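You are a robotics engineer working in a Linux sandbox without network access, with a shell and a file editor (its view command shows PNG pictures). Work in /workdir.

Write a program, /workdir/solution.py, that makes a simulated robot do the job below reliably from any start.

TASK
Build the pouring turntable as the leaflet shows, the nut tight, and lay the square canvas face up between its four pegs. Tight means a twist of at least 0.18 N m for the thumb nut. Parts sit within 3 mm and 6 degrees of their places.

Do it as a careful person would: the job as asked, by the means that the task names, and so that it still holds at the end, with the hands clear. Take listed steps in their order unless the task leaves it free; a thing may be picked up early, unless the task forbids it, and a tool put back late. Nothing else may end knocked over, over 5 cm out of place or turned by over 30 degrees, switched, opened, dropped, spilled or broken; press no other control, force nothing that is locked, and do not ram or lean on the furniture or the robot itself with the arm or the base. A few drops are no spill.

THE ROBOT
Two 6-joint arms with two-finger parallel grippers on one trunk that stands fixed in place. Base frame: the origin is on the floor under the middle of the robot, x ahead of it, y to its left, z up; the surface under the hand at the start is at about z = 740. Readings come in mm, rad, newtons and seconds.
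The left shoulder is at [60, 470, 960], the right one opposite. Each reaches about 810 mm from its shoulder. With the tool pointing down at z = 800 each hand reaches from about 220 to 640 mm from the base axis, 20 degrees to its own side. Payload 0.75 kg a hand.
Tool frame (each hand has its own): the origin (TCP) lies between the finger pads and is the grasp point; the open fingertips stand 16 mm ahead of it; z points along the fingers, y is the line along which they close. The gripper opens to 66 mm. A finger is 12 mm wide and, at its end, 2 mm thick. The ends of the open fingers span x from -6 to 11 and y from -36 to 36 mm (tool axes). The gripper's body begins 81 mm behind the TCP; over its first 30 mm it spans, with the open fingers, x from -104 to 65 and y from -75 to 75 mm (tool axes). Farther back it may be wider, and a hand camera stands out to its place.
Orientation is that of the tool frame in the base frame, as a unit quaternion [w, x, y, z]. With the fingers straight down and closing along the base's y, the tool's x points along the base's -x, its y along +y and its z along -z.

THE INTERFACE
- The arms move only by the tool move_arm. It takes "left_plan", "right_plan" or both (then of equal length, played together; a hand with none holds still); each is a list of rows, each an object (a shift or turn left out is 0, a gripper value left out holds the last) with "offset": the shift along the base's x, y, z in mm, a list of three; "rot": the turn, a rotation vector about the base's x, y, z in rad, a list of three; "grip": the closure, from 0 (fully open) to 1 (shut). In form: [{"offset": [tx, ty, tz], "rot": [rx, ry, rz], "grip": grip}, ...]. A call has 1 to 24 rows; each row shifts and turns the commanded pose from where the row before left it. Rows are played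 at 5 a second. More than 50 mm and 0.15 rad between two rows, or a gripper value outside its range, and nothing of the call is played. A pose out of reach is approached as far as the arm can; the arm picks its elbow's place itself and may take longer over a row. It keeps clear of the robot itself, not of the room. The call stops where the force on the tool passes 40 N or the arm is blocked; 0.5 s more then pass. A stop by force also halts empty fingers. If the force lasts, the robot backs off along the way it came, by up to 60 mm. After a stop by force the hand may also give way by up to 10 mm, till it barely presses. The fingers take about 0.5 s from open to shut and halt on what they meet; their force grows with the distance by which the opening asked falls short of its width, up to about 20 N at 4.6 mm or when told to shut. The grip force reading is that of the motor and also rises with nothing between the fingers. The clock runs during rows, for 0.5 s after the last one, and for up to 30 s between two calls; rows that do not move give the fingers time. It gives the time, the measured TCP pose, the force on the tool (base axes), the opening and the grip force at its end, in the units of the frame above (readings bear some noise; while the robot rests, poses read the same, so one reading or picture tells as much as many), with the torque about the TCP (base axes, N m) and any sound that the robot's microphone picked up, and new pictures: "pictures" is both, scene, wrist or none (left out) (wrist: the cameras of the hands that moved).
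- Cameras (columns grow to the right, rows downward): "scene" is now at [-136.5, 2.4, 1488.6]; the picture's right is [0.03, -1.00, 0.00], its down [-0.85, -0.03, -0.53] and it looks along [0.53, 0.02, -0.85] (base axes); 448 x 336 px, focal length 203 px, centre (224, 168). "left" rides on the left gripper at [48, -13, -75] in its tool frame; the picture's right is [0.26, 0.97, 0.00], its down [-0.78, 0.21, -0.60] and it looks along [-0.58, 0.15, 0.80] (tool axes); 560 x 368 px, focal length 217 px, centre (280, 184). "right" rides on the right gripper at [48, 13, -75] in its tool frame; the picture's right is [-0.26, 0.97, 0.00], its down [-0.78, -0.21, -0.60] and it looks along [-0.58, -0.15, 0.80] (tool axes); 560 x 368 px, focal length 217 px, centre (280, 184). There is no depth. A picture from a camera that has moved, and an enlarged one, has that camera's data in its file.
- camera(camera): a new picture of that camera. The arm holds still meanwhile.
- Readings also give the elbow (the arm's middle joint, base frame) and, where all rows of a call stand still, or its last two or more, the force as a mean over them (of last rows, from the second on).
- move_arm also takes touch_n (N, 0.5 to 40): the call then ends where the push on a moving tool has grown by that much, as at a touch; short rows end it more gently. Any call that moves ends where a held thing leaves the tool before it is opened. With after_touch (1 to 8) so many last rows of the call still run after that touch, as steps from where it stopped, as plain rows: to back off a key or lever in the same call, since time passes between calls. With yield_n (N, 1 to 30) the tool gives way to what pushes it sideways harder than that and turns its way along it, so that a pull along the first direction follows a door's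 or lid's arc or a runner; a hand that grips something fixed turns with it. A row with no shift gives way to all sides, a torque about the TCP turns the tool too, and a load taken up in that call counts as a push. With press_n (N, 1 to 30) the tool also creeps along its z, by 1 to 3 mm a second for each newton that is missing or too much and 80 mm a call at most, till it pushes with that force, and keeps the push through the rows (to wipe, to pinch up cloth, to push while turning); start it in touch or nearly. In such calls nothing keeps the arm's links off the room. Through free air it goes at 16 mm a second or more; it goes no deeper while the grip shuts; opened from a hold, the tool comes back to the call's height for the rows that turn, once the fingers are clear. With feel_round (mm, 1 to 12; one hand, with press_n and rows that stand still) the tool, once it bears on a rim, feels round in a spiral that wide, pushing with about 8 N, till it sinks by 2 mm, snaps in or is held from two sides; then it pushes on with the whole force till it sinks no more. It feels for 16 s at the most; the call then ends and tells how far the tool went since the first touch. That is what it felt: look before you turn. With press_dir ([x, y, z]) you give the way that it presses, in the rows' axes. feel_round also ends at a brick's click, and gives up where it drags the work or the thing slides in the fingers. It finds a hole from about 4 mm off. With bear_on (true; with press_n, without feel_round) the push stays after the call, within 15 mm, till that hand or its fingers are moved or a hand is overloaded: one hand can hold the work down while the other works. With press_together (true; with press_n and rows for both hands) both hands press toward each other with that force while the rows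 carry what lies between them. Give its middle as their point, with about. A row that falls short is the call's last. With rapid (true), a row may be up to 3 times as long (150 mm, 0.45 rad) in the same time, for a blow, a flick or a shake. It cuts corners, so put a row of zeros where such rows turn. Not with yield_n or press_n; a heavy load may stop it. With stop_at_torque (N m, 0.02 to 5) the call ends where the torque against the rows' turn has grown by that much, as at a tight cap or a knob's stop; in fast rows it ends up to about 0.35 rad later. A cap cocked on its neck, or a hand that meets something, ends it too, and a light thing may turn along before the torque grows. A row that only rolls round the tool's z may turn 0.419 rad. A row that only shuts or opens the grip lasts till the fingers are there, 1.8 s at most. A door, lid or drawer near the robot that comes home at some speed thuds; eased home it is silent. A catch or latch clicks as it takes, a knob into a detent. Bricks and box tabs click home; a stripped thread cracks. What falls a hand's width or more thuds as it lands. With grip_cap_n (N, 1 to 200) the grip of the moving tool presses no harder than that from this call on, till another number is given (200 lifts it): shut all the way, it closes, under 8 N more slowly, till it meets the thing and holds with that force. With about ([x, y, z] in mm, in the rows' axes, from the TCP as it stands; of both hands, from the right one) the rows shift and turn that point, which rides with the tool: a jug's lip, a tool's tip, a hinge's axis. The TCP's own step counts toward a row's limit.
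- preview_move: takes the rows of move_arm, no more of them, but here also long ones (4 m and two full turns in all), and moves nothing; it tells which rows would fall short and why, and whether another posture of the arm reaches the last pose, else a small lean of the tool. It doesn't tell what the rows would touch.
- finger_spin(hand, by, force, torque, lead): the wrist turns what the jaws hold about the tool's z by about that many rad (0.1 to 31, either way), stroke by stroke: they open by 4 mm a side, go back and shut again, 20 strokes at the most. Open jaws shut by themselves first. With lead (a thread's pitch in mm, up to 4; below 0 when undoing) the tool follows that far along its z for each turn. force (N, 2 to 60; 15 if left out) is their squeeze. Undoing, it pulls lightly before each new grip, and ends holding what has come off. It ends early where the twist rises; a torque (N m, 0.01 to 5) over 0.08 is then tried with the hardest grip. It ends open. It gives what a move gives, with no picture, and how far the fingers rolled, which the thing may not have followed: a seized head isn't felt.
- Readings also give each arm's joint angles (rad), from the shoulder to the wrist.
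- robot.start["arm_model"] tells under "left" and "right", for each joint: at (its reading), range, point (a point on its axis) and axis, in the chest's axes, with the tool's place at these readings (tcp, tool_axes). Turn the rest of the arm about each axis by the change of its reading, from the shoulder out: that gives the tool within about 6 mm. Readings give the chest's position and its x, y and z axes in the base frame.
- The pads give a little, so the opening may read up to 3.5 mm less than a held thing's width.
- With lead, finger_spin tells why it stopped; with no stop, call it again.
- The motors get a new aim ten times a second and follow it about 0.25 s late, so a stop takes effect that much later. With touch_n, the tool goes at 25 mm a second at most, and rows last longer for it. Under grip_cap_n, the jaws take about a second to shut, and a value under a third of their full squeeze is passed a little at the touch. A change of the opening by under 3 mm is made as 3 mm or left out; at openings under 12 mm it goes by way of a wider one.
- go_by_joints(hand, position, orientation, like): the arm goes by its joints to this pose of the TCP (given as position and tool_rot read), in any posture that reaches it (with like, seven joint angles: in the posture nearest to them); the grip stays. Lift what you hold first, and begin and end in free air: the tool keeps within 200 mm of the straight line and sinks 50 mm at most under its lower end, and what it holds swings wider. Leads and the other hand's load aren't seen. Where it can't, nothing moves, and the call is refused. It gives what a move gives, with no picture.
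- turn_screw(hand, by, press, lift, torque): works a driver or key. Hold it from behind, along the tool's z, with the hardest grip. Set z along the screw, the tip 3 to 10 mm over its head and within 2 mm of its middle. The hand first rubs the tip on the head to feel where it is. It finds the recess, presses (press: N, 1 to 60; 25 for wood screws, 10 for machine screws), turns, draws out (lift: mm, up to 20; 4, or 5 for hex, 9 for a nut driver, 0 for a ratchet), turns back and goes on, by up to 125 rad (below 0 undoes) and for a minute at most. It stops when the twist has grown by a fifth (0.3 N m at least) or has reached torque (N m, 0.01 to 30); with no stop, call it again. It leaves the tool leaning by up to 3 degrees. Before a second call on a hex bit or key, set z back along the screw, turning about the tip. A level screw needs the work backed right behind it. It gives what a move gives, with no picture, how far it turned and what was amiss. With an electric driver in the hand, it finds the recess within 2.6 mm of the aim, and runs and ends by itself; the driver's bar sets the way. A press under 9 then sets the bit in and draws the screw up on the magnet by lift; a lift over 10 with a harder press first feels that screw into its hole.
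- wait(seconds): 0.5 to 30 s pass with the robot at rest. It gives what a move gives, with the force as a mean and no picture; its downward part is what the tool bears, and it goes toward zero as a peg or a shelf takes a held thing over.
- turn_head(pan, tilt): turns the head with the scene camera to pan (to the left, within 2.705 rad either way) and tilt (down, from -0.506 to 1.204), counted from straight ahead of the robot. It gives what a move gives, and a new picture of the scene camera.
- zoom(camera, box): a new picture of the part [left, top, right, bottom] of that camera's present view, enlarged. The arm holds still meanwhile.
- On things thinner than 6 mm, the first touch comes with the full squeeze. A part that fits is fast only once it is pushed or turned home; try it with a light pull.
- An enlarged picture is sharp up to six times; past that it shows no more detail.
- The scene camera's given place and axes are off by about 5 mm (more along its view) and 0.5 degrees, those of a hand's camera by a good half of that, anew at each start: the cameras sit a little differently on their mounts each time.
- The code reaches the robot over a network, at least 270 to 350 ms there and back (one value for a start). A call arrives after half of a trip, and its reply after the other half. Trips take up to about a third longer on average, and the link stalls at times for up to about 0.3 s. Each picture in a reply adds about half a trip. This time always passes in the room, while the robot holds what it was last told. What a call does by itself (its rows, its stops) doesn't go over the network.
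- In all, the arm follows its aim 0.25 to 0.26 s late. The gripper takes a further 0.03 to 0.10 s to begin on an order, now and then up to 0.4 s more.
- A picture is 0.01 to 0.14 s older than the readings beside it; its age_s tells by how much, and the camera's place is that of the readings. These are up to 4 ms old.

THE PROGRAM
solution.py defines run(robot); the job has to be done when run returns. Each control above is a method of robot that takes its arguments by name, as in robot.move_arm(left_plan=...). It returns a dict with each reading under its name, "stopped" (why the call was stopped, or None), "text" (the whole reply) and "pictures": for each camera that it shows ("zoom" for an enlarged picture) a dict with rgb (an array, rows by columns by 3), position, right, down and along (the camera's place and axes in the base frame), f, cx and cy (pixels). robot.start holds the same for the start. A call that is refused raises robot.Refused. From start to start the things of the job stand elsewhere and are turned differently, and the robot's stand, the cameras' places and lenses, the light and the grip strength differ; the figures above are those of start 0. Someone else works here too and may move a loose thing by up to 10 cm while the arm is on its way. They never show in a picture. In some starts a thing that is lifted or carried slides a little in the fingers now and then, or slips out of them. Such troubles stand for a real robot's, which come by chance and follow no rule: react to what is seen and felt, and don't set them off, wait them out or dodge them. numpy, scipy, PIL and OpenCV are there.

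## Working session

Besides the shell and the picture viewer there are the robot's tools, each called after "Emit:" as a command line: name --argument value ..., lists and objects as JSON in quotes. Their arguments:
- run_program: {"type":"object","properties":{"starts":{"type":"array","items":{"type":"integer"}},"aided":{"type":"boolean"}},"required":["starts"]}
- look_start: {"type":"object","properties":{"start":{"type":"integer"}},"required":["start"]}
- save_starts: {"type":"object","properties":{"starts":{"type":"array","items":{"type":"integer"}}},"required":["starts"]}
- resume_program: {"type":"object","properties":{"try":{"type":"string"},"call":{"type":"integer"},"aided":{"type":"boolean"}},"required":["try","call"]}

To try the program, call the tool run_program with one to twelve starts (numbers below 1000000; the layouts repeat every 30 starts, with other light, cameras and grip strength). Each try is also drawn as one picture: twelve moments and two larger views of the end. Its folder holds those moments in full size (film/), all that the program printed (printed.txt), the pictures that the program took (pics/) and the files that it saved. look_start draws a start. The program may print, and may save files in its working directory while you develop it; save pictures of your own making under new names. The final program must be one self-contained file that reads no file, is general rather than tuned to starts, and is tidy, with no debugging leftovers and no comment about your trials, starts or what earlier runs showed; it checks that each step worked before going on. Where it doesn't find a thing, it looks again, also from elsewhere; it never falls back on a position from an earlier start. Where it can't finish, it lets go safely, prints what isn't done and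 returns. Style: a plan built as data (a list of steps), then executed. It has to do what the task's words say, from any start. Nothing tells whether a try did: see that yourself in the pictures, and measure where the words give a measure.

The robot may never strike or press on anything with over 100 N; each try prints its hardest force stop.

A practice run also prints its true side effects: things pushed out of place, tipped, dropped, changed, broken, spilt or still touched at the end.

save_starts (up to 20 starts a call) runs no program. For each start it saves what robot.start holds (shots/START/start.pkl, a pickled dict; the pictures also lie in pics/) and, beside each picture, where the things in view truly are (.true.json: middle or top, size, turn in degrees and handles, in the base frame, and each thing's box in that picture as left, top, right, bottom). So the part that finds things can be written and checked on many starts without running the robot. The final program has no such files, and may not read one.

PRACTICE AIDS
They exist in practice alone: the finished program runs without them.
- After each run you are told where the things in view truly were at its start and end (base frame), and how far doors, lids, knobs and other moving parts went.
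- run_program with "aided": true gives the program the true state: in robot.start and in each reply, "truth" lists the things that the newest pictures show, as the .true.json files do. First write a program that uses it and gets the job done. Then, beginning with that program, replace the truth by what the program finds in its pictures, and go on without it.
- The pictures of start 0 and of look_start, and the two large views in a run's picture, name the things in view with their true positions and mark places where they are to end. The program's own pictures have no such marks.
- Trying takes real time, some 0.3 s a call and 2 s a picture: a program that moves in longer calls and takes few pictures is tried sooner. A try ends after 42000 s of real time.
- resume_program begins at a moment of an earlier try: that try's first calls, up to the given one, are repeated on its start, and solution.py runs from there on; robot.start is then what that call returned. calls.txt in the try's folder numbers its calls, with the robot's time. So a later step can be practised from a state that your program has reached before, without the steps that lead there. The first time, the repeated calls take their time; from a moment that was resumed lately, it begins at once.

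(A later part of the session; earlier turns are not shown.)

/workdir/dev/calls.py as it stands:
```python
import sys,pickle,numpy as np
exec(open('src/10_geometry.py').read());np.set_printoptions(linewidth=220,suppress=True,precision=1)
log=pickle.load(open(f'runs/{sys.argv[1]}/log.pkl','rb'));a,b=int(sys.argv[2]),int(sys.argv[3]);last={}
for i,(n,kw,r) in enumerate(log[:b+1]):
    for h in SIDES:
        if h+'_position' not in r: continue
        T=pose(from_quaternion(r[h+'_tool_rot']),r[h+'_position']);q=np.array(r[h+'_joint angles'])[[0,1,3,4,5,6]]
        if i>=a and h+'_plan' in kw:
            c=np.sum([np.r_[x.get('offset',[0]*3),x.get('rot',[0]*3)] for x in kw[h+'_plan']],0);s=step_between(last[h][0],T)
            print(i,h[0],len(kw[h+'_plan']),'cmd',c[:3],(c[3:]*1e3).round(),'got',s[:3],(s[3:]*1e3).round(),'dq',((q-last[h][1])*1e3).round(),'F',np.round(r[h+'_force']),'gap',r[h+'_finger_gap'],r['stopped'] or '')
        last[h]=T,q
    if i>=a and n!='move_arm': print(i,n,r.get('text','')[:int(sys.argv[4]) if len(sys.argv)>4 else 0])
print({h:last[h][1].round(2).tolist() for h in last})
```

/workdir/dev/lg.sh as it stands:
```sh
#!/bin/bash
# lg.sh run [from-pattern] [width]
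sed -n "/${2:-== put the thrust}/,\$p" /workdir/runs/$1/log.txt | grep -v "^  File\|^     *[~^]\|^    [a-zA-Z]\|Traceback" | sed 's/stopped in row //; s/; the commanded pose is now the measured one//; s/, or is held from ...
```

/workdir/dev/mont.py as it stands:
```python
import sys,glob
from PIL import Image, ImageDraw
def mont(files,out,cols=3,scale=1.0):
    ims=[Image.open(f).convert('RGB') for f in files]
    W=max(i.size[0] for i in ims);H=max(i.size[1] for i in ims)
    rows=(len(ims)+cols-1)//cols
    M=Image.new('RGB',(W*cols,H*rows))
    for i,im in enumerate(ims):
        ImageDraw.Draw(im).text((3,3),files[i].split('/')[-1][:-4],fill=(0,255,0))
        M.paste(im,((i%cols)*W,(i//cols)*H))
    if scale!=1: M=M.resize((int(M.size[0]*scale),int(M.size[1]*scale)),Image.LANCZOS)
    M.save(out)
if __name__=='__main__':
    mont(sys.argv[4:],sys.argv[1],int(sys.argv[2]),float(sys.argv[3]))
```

View /tmp/m.png

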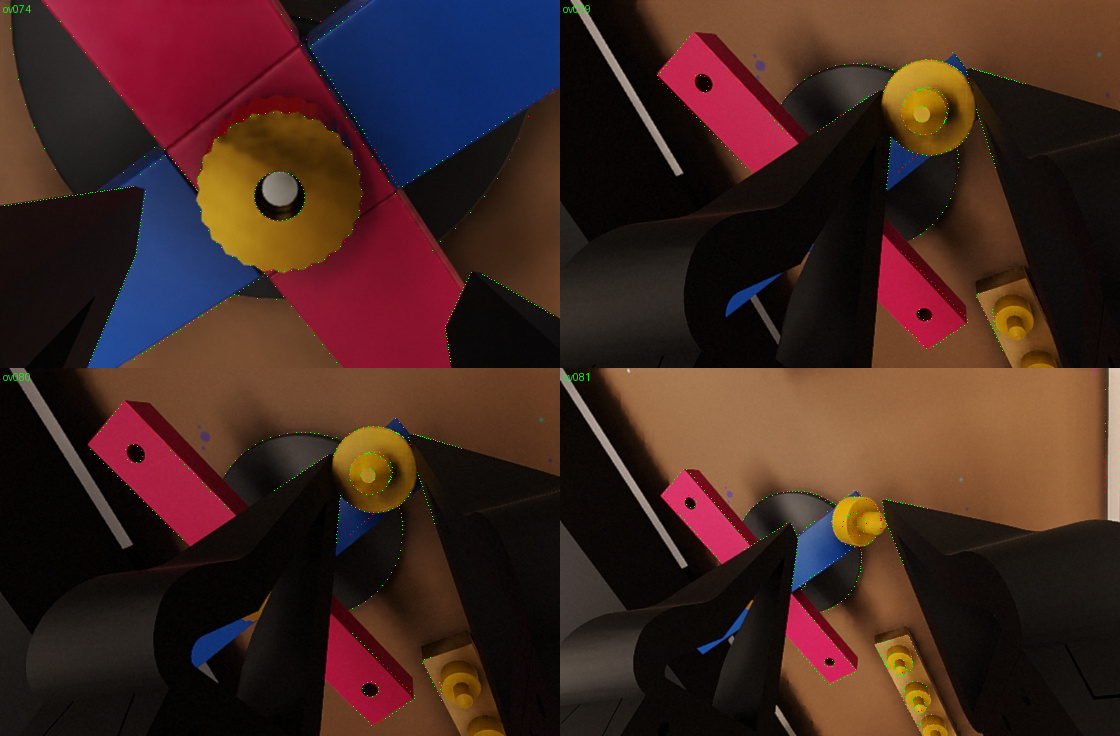

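```bash
cd /workdir; dev/lg.sh 047_start19 "== put the washer" 230 | head -36; echo; dev/lg.sh 047_start18 "== put the pink" 230 | head -26
```

```text
== put the washer on the stud washer
move washer right 0.49 lean 0.15
#205 pic44 right: *washer 0.81/1.0(-8.0,-6.2,-0.2)
#209 pic45 right: *washer 0.81/0.6(-8.0,-6.1,-0.2)
#220 pic46 right: *foot 0.44/0.5(-6.6,-4.4,0.7), *hub 0.50/2.0(-6.1,-4.6,1.0), *washer 0.71/1.3(-6.9,-5.1,2.0)
#222 pic47 right: *foot 0.45/0.5(-6.6,-4.4,0.7), *hub! 0.20/0.2(-6.1,-4.5,1.0), *washer 0.77/0.2(-7.0,-5.6,1.7)
   lower 4 | 9.7 e1.5 F7
#228 pic48 right: *foot! 0.00/0.0(-6.6,-4.6,0.7), *hub! 0.00/0.0(-6.1,-4.6,0.9), *washer 0.83/0.1(-6.5,-5.3,1.3)
   miss [0.44 2.42 9.86]
#232 pic49 right: *foot 0.71/1.2(-6.7,-4.5,0.6), *hub! 0.31/1.2(-5.9,-4.6,0.9)
#233 pic50 right: hub! 0.31/2.3, stud! 0.31/0.6, *washer! 0.15/0.4(-6.5,-4.8,-3.1)
   gauge washer [0. 0. 0. 0.] NONE washer:[362, 5, 831] y-52 t35
press down
#237 pic51 right: *foot 0.70/1.2(-6.7,-4.7,0.7), *hub! 0.28/0.9(-5.6,-4.7,0.9)
#241 pic52 right: *foot 0.73/0.8(-6.7,-4.7,0.7), *hub! 0.30/0.7(-5.5,-4.8,0.9)
#249 pic53 right: blue arm 0.78/3.4, *foot 0.72/1.5(-6.9,-4.8,0.7), *hub! 0.32/0.3(-6.0,-4.9,0.9)
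#250 pic54 right: blue arm 0.69/4.6, hub! 0.27/0.4, stud! 0.33/2.7, *washer! 0.23/0.6(-5.9,-7.6,-5.9)
   gauge washer [0. 0. 0. 0.] NONE washer:[364, 4, 831] y-57 t38
!! TROUBLE the washer is not right down
== recover
#259 pic58 scene: 
#259 pic58 scene: foot 0.67/1.2(-6.8,-4.6,0.6)
#259 pic58 scene: 
  discover washer None 
#261 pic59 left: foot 0.77/0.4(-6.7,-4.7,0.6)
  discover washer None 
#263 pic60 left: 
  discover washer None 
#265 pic61 left: foot 0.72/1.2(-6.8,-4.6,0.6)
  discover washer None 
#267 pic62 left: 
  discover washer None 
#269 pic63 left: 
  discover washer None 
#271 pic64 left: foot 0.64/1.4(-6.9,-4.6,0.6)
  merit 0.44 tilt 0

== put the pink arm across it pink arm
drag right [62.31  0.    0.  ]
#153 pic34 right: *pink arm 0.87/1.0(-5.0,-1.7,-0.0)
#156 pic35 right: *pink arm 0.85/0.7(-4.9,-1.7,-0.0)
#165 pic36 right: *pink arm 0.84/1.1(-4.3,-1.5,-0.1)
move pink arm right 1.93 lean 0.0
#168 pic37 right: foot 0.68/1.1(-5.1,-1.3,0.3), *pink arm 0.85/1.2(-4.7,-1.4,-0.2)
#173 pic38 right: foot 0.63/1.1(-4.9,-1.2,0.3), *pink arm 0.81/0.9(-4.5,-1.3,-0.3)
#178 STOPPED 18 (right hand): the held thing left the tool
!! TROUBLE the right hand was stopped: 18 (right hand): the held thing left the tool
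== recover
#185 pic42 scene: foot 0.73/0.3(-4.8,-1.3,0.3)
#185 pic42 scene: foot 0.57/0.8(-4.7,-1.2,0.3)
#185 pic42 scene: 
  merit 0.54 tilt 0
  discover pink arm [308. -59. 740.] (-2.3,-3.9,-10.0)
== put the pink arm across it pink arm
!! TROUBLE the pink arm cannot be brought to its place
== recover
#191 pic46 scene: foot 0.73/0.2(-4.8,-1.4,0.4)
#191 pic46 scene: foot 0.69/0.9(-4.8,-1.4,0.4)
#191 pic46 scene: 
== put the pink arm across it pink arm
!! TROUBLE the pink arm cannot be brought to its place
== recover
#197 pic50 scene: foot 0.73/0.3(-4.8,-1.5,0.4)
```

```bash
cd /workdir; d=runs/047_start19; python3 dev/mont.py /tmp/m.png 2 1 $d/ov046.jpg $d/ov047.jpg $d/ov048.jpg $d/ov050.jpg $d/ov054.jpg runs/047_start18/ov038.jpg; python3 dev/calls.py 047_start19 220 232 | cut -c1-190;  python3 dev/calls.py 047_start18 173 180 | cut -c1-190
```

```text
220 zoom 
221 r 3 cmd [  1.6  -2.9 -26.8] [-10.  -1.  -3.] got [  1.1   0.7 -22.8] [ 5. -9.  2.] dq [  0.  23.  40.  -2. -74.  -5.] F [-1.  1.  4.] gap 21.4 
222 zoom 
223 r 1 cmd [ 1.7 -0.8 -4. ] [-4. -8. -2.] got [ 1.7 -0.5 -4.2] [-2. -8.  2.] dq [ -2.   5.   2.  -9. -10.   0.] F [0. 2. 3.] gap 21.4 
224 r 1 cmd [ 0.2  0.5 -3.1] [ 2. -1.  0.] got [ 0.6 -0.3 -4.1] [-1.  2. -3.] dq [ 0.  7.  2.  0. -5.  0.] F [-2. -0.  3.] gap 21.4 
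225 r 1 cmd [-0.3  0.8  0.1] [4. 1. 1.] got [-0.1 -0.3 -1. ] [-2. -1. -0.] dq [0. 2. 0. 0. 0. 0.] F [-2. -3.  2.] gap 21.4 
226 r 1 cmd [-0.2  1.   0.1] [5. 1. 1.] got [ 0.   1.7 -0.9] [8. 2. 0.] dq [ 0.  3.  0.  7. -9. -2.] F [1. 1. 2.] gap 21.4 
227 r 1 cmd [-0.2 -0.5 -2.6] [-2.  1. -0.] got [ 0.3  0.7 -0.2] [ 4. -3. -0.] dq [ 0.  0.  2.  0. -5.  0.] F [-2.  1.  7.] gap 21.4 
228 camera 
229 r 1 cmd [ 0.2  4.2 10.6] [ 19. -11.   2.] got [ 1.4 -0.4  0.5] [-3. -6. -1.] dq [ 0.  0. -2. -8. -2.  2.] F [3. 3. 0.] gap 21.4 
230 r 2 cmd [0 0 0] [0. 0. 0.] got [-0.1 -0.3  0.1] [-1.  2.  0.] dq [0. 0. 0. 0. 2. 0.] F [-1. -2. -0.] gap 39.4 
231 r 5 cmd [ 0.3  1.2 45. ] [ 19. -11.   4.] got [-0.5 -0.1 33.6] [ 5. -0.  1.] dq [ -2. -44. -39.   3.  78.   2.] F [ 1. -0. -4.] gap 39.4 
232 camera 
{'left': [0.08, -0.27, 2.11, -0.04, 1.27, 0.11], 'right': [1.0, 0.68, 1.15, 0.05, 1.1, -0.02]}
173 camera 
174 r 1 cmd [ 0.6  0.1 -4. ] [ 1. -3.  0.] got [ 0.5  0.  -5.2] [ 0. -3. -0.] dq [  0.  14.   2.  -1. -14.   0.] F [2. 1. 4.] gap 45.5 
175 r 1 cmd [ 0.9  0.9 -1. ] [ 4. -4.  0.] got [ 0.6  1.  -1. ] [ 6. -3. -0.] dq [ 0.  1.  0.  1. -9.  0.] F [0. 0. 2.] gap 45.5 
176 r 2 cmd [0 0 0] [0. 0. 0.] got [ 0.4 -0.5 -0.2] [-4. -2. -0.] dq [ 0.  2.  0. -5.  0.  5.] F [1. 0. 3.] gap 29.5 
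177 r 5 cmd [ 4.3  7.3 46.7] [ 31. -18.   2.] got [ 0.6  1.8 34.8] [ 7. -1. -1.] dq [  0. -87. -12.   0.  95.   0.] F [-0. -1. -6.] gap 29.5 
178 r 24 cmd [ 81.6 128.8  90.5] [   23.   116. -1947.] got [62.6 98.7 98.1] [    7.    30. -1331.] dq [   1.  152. -653.    2.  494. 1340.] F [0. 0. 0.] gap 0.0 stopped in row 18 (right han
179 l 1 cmd [ 1.3 -0.2  0.2] [-0.  1. -1.] got [0.1 0.  0. ] [0. 0. 0.] dq [0. 0. 0. 0. 0. 0.] F [-2. -0. -2.] gap 62.5 
180 r 1 cmd [ 0.2 -0.   0. ] [ 0.  0. -1.] got [0. 0. 0.] [0. 0. 0.] dq [0. 0. 0. 0. 0. 0.] F [1. 1. 0.] gap 0.0 
{'left': [0.08, -0.27, 2.12, -0.02, 1.24, 0.08], 'right': [0.99, 0.54, 1.34, 0.01, 1.24, 0.68]}
```

View /tmp/m.png

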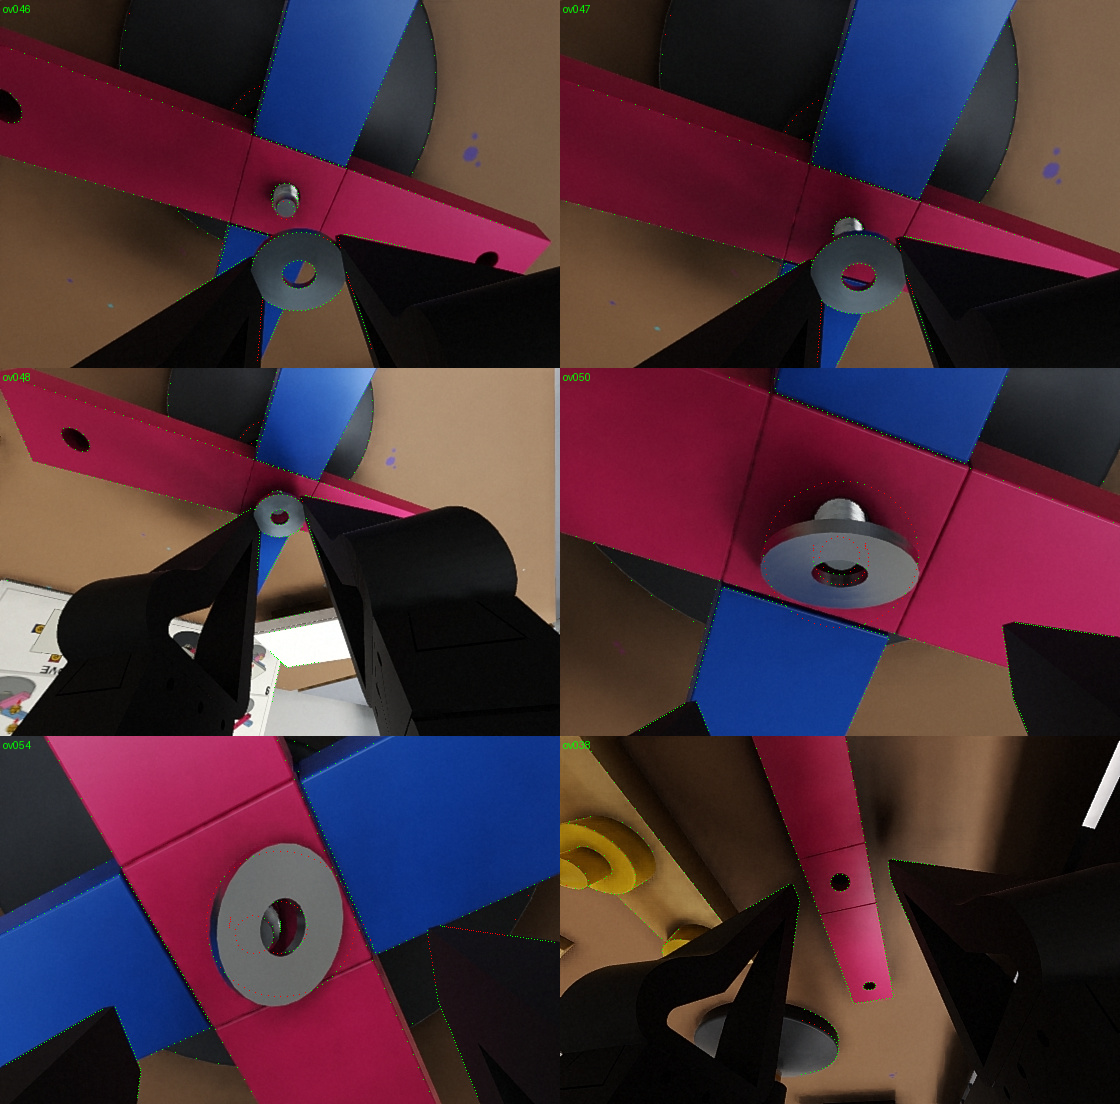

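```bash
cd /workdir; for r in runs/038* runs/042* runs/046* runs/047*; do echo "$(basename $r): $(sed -n '/== put the washer/,/== s[ce][rt]/p' $r/log.txt | grep -E "^move|lower|felt|miss|gauge|press" | sed 's/  */ /g; s/gauge washer \[[^]]*\]/G/; s/move washer//' | cut -c1-90| head -7 | tr '\n' ';')"; done | cut -c1-330; cat /tmp/mc3 | wc -l;  grep -v '\[\]$' /tmp/mc3 | cut -c1-250
```

```text
038_start0:  right 1.26 lean 0.15; lower 1 | 10.1 e0.8 F6; miss [-0.77 1.55 9.85]; G [-0.51 -0.13 1.51] (1.6,0.1,1.6);
038_start1:  right 0.41 lean 0.15; lower 2 | 9.2 e0.3 F3 | 6.4 e0.2 F4; miss [-0.73 0.54 6.25]; G [-0.55 -0.23 1.28] (-0.4,-5.3,1.6);
038_start2:  right 2.96 lean 0.6; lower 3 | 9.0 e1.3 F4 | 8.5 e0.7 F6 | 8.3 e0.8 F7; miss [0.77 0.06 4.32]; G [-0.15 -0.17 0.49] (-0.6,4.4,0.4);
038_start5:  right 0.8 lean 0.3; lower 1 | 8.1 e0.9 F1 | 6.8 e0.8 F2 | 6.1 e0.2 F2; miss [-0.91 0.61 5.95]; G [-0.49 0.04 0.94] (5.3,-0.2,0.9);
042_start11:  right 2.28 lean 0.6; lower 3 | 9.0 e0.4 F4 | 4.9 e0.9 F2; miss [-0.2 -0.26 5.62]; G [-0.33 0.07 0.32] (-1.3,-2.0,0.6);
042_start4:  right 0.68 lean 0.3; lower 1 | 9.2 e0.4 F3 | 9.2 e0.7 F6; miss [0.04 0.64 8.65]; G [-0.65 -0.28 0.44] (-0.8,-4.7,0.5);
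042_start6:  right 0.32 lean 0.15; lower 4 | 7.4 e0.3 F2 | 7.2 e0.3 F2 | 4.4 e1.2 F1; miss [-0.45 -0.55 4.38]; G NONE washer:[361, 10, 824] y-52 t0;press down; G [ 0.09 -0.07 1.32] (-3.0,3.4,1.3);
042_start7:  right 0.82 lean 0.3; lower 4 | 9.1 e1.4 F4 | 6.0 e1.2 F3; miss [-0.68 -0.03 5.6 ]; G [ 0.02 -0.45 0.79] (-5.3,0.2,0.7);
042_start8:  right 0.78 lean 0.3; lower 3 | 7.6 e0.8 F2 | 6.7 e1.0 F3 | 6.3 e1.0 F3; miss [0.81 0.12 6.11]; G [-0.12 -0.07 1.05] (3.8,-1.3,1.2);
042_start9:  right 1.06 lean 0.3; lower 2 | 9.8 e0.6 F4 | 7.3 e0.6 F1 | 7.1 e0.5 F3 | 7.1 e1.0 F5; miss [0.4 0.51 6.58]; G [-0.17 -0.27 0.71] (5.2,1.4,1.2);
046_start10:  right 0.56 lean 0.15; lower 4 | 8.5 e0.8 F2 | 8.1 e1.0 F4 | 7.8 e0.7 F7 | 7.8 e0.8 F8; miss [0.3 0.39 7.28]; G [-0.37 -0.18 1.34] (-3.4,-5.2,1.2);
046_start12:  right 1.61 lean 0.45; lower 1 | 10.6 e1.5 F3; miss [ 0.44 2.48 10.59]; G NONE washer:[292, 36, 824] y-25 t0;press down; G [ 0.08 -0.34 0.96] (-3.1,0.0,1.3);
046_start13:  right 0.73 lean 0.3; lower 3 | 10.0 e0.6 F2 | 9.0 e0.8 F4 | 9.1 e1.2 F5 | 9.0 e1.2 F7; miss [-0.54 2.17 9.35]; G NONE washer:[296, 75, 831] y-66 t35;press down; G [-0.21 -0.51 1.29] (-2.1,-1.7,1.2);
046_start14:  right 0.33 lean 0.15; lower 1 | 10.0 e1.0 F3 | 6.9 e1.2 F4 | 4.6 e1.6 F2; miss [-0.1 -0.46 4.18]; G [-1.03 0.14 1.05] (2.1,1.8,1.1);
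046_start15:  right 2.05 lean 0.45; lower 1 | 8.0 e0.2 F3 | 6.7 e1.4 F5 | 6.3 e0.5 F4; miss [0.52 0.72 5.6 ]; G [ 0.21 -0.17 0.49] (-4.4,-1.0,0.0);
046_start9:  right 1.05 lean 0.3; lower 2 | 10.3 e0.5 F4 | 7.3 e0.6 F2 | 6.1 e0.4 F3; miss [0.38 0.2 5.82]; G [ 0. -0.47 0.75] (4.5,1.9,0.9);
047_start12:  right 1.59 lean 0.45; lower 3 | 10.4 e1.8 F2 | 9.8 e1.8 F3 | 9.3 e2.4 F7; miss [-0.67 3.49 9.53]; lower 3 | 9.3 e0.6 F3 | 9.3 e0.4 F5 | 9.3 e1.7 F6; miss [-0.51 2.85 9.17]; G NONE washer:[299, 42, 824] y-8 t0;press down;
047_start16:  right 0.57 lean 0.15; lower 3 | 9.0 e1.3 F4 | 7.1 e1.1 F3 | 6.0 e0.6 F5; miss [-0.16 -0.16 5.65]; G [-0.3 0.02 0.82] (-0.4,1.5,0.6);
047_start17:  right 0.34 lean 0.15; lower 3 | 9.8 e0.6 F5 | 9.8 e0.3 F7; miss [-0.89 1.03 9.51]; G [-0.28 -0.8 -0.08] (-0.2,-0.3,0.2);
047_start18: 
047_start19:  right 0.49 lean 0.15; lower 4 | 9.7 e1.5 F7; miss [0.44 2.42 9.86]; G NONE washer:[362, 5, 831] y-52 t35;press down; G NONE washer:[364, 4, 831] y-57 t38;
047_start3:  right 1.22 lean 0.3; lower 3 | 9.4 e0.1 F3 | 7.2 e0.6 F3 | 5.5 e0.9 F3; miss [ 0.43 -0.34 5.09]; G [-0.03 -0.41 0.96] (-8.2,3.5,1.1);
229
305 pink arm ok 8s ['drag'] ['Trying to put the pink arm across it: no free way for the right hand.']
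339 foot FAIL 20s [] ['Trying to put the washer on the stud: the washer cannot be brought to its place.']
385 foot FAIL 74s ['relay', 'drag', 'drag', 'drag', 'drag', 'drag', 'drag', 'drag', 'drag', 'drag', 'drag', 'drag', 'drag', 'drag', 'drag', 'drag', 'drag', 'drag', 'drag', 'drag', 'drag', 'drag', 'drag', 'drag', 'drag', 'drag', 'drag', 'drag', 'drag'
400  FAIL 8s ['drag'] ['Trying to lay the canvas between the pegs: the canvas cannot be brought to its place.']
```

```bash
cd /workdir; f=""; for r in 042_start6 046_start12 047_start12; do grep -B2 "gauge washer.*NONE" runs/$r/log.txt | head -3 | cut -c1-170; n=$(grep -B1 "gauge washer.*NONE" runs/$r/log.txt | head -1 | grep -o "pic[0-9]*" | cut -c4-); f="$f runs/$r/ov$(printf %03d $n).jpg"; done; python3 dev/mont.py /tmp/m.png 3 0.7 $f; for r in runs/042* runs/046* runs/047*; do echo "$(basename $r): $(sed -n '/== s[ce][rt].* thumb/,/^tighten/p' $r/log.txt | grep -E "lower|felt|miss|gauge" | sed 's/  */ /g; s/gauge nut \[[^]]*\]/G/' | cut -c1-70| head -4 | tr '\n' ';')"; done | cut -c1-200
```

```text
#230 pic47 right: *foot 0.75/0.7(-3.8,2.5,0.2), *hub 0.39/0.5(-3.7,2.6,0.6)
#231 pic48 right: *washer 0.84/1.2(-3.6,3.2,1.3)
   gauge washer [0. 0. 0. 0.] NONE washer:[361, 10, 824] y-52 t0
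#223 pic49 right: *foot! 0.00/0.0(-2.4,-0.5,0.4), *hub 0.52/0.8(-2.7,-0.3,0.8)
#224 pic50 right: *washer 0.90/1.0(-2.5,-0.5,2.1)
   gauge washer [0. 0. 0. 0.] NONE washer:[292, 36, 824] y-25 t0
#280 pic63 right: *foot! 0.00/0.0(-1.9,-0.0,0.5), *hub 0.61/0.7(-2.8,0.0,0.9)
#281 pic64 right: *washer 0.92/0.7(-2.6,-1.2,2.0)
   gauge washer [0. 0. 0. 0.] NONE washer:[299, 42, 824] y-8 t0
042_start11:  lower 4 | 1.8 e0.2 F4 | 0.3 e0.6 F5; miss [-0.91 0.63 0.45]; lower 3 | 2.6 e3.8 F3 | 0.8 e0.9 F4 | 0.6 e0.8 F6; miss [-0.79 0.38 0.25];
042_start4:  lower 2 | 2.2 e0.7 F1 | 0.2 e0.6 F5 | 0.2 e0.7 F5; miss [ 0.11 -0.5 -0.14]; G [-0.09 -0.13 6.07] (-0.4,-5.8,-0.4);
042_start6:  lower 1 | 4.6 e0.6 F3 | 2.4 e0.2 F1 | 1.5 e1.1 F3 | 0.4 e0.8 F7; miss [0.14 0.12 0.42]; G [0.24 0.02 6.24] (-2.3,3.9,-0.3);
042_start7:  lower 1 | 1.2 e1.2 F1 | 0.3 e0.1 F4 | 0.2 e0.2 F5; miss [0.69 0.74 0.56]; G [0.28 0.17 7.39] (-4.5,1.0,0.7);
042_start8:  lower 2 | 1.3 e0.3 F2 | 0.4 e0.8 F2 | 0.4 e0.9 F3 | 0.4 e0.8 F3 | 0.3; miss [-0.12 -0.03 0.04]; G [-0.15 0.02 5.87] (4.2,-1.4,-0.5);
042_start9:  lower 2 | 5.3 e0.1 F0 | 4.4 e1.0 F0 | 0.9 e0.3 F0 | 0.3 e0.3 F2 | -3.; miss [ 0.27 -0.61 -2.91]; G [0.04 0.14 1.43] (4.8,2.1,2.6);
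046_start10:  lower 1 | 2.8 e0.1 F3 | 1.8 e0.3 F5 | 1.7 e0.4 F10; miss [-0.46 0.75 1.06]; G [-0.34 0.48 6.5 ] (-2.9,-4.2,-0.2);
046_start12: 
046_start13:  lower 3 | 0.7 e0.7 F2; miss [0.53 0.76 0.89]; lower 2 | 6.5 e2.0 F2 | 5.3 e1.6 F3 | 3.6 e1.9 F3 | 0.5 e0.6 F4 | 0.4; miss [ 0.55 -0.06 0.4 ];
046_start14:  lower 3 | 1.5 e0.6 F2 | 0.3 e0.9 F6 | 0.3 e1.0 F9; miss [ 1.25 0.37 -0.12]; G [ 0.59 -0.19 6.2 ] (2.4,2.7,-0.3);
046_start15:  lower 2; miss [ 0.64 0.36 -0.23]; lower 2 | 2.8 e0.3 F3 | 0.4 e0.1 F4 | 0.3 e0.1 F6; miss [-0.05 -0.33 -0.02];
046_start9:  lower 2 | 4.9 e0.9 F3 | 2.3 e0.4 F2 | 0.6 e0.7 F8; miss [-0.52 0.2 0.43]; G [-0.35 0.09 5.77] (4.6,2.3,-0.4);
047_start12:  lower 2 | 3.1 e0.6 F2 | 0.7 e0.5 F2 | -0.1 e1.0 F6 | -0.2 e1.1 F5; miss [-0.96 0.34 -0.48]; G [-0.19 0.18 6.21] (-2.6,-0.2,0.2);
047_start16:  lower 1 | 1.8 e0.5 F1 | 0.3 e0.8 F5 | 0.4 e0.8 F2 | 0.2 e0.8 F8; miss [-0.54 -0.27 0.39]; G [-0.27 -0.09 5.23] (0.9,1.8,-1.6);
047_start17:  lower 3 | 3.6 e0.8 F0 | 1.9 e1.1 F2 | 0.3 e0.7 F3 | 0.2 e0.8 F8; miss [ 0.36 0.31 -0.22]; G [ 0.02 -0.12 5.71] (-0.1,0.6,-0.5);
047_start18: 
047_start19: 
047_start3:  lower 1 | 0.4 e1.0 F2 | 0.4 e1.0 F6; miss [ 0.49 -0.08 0.34]; G [ 0.17 -0.14 6.42] (-7.9,3.4,0.1);
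```

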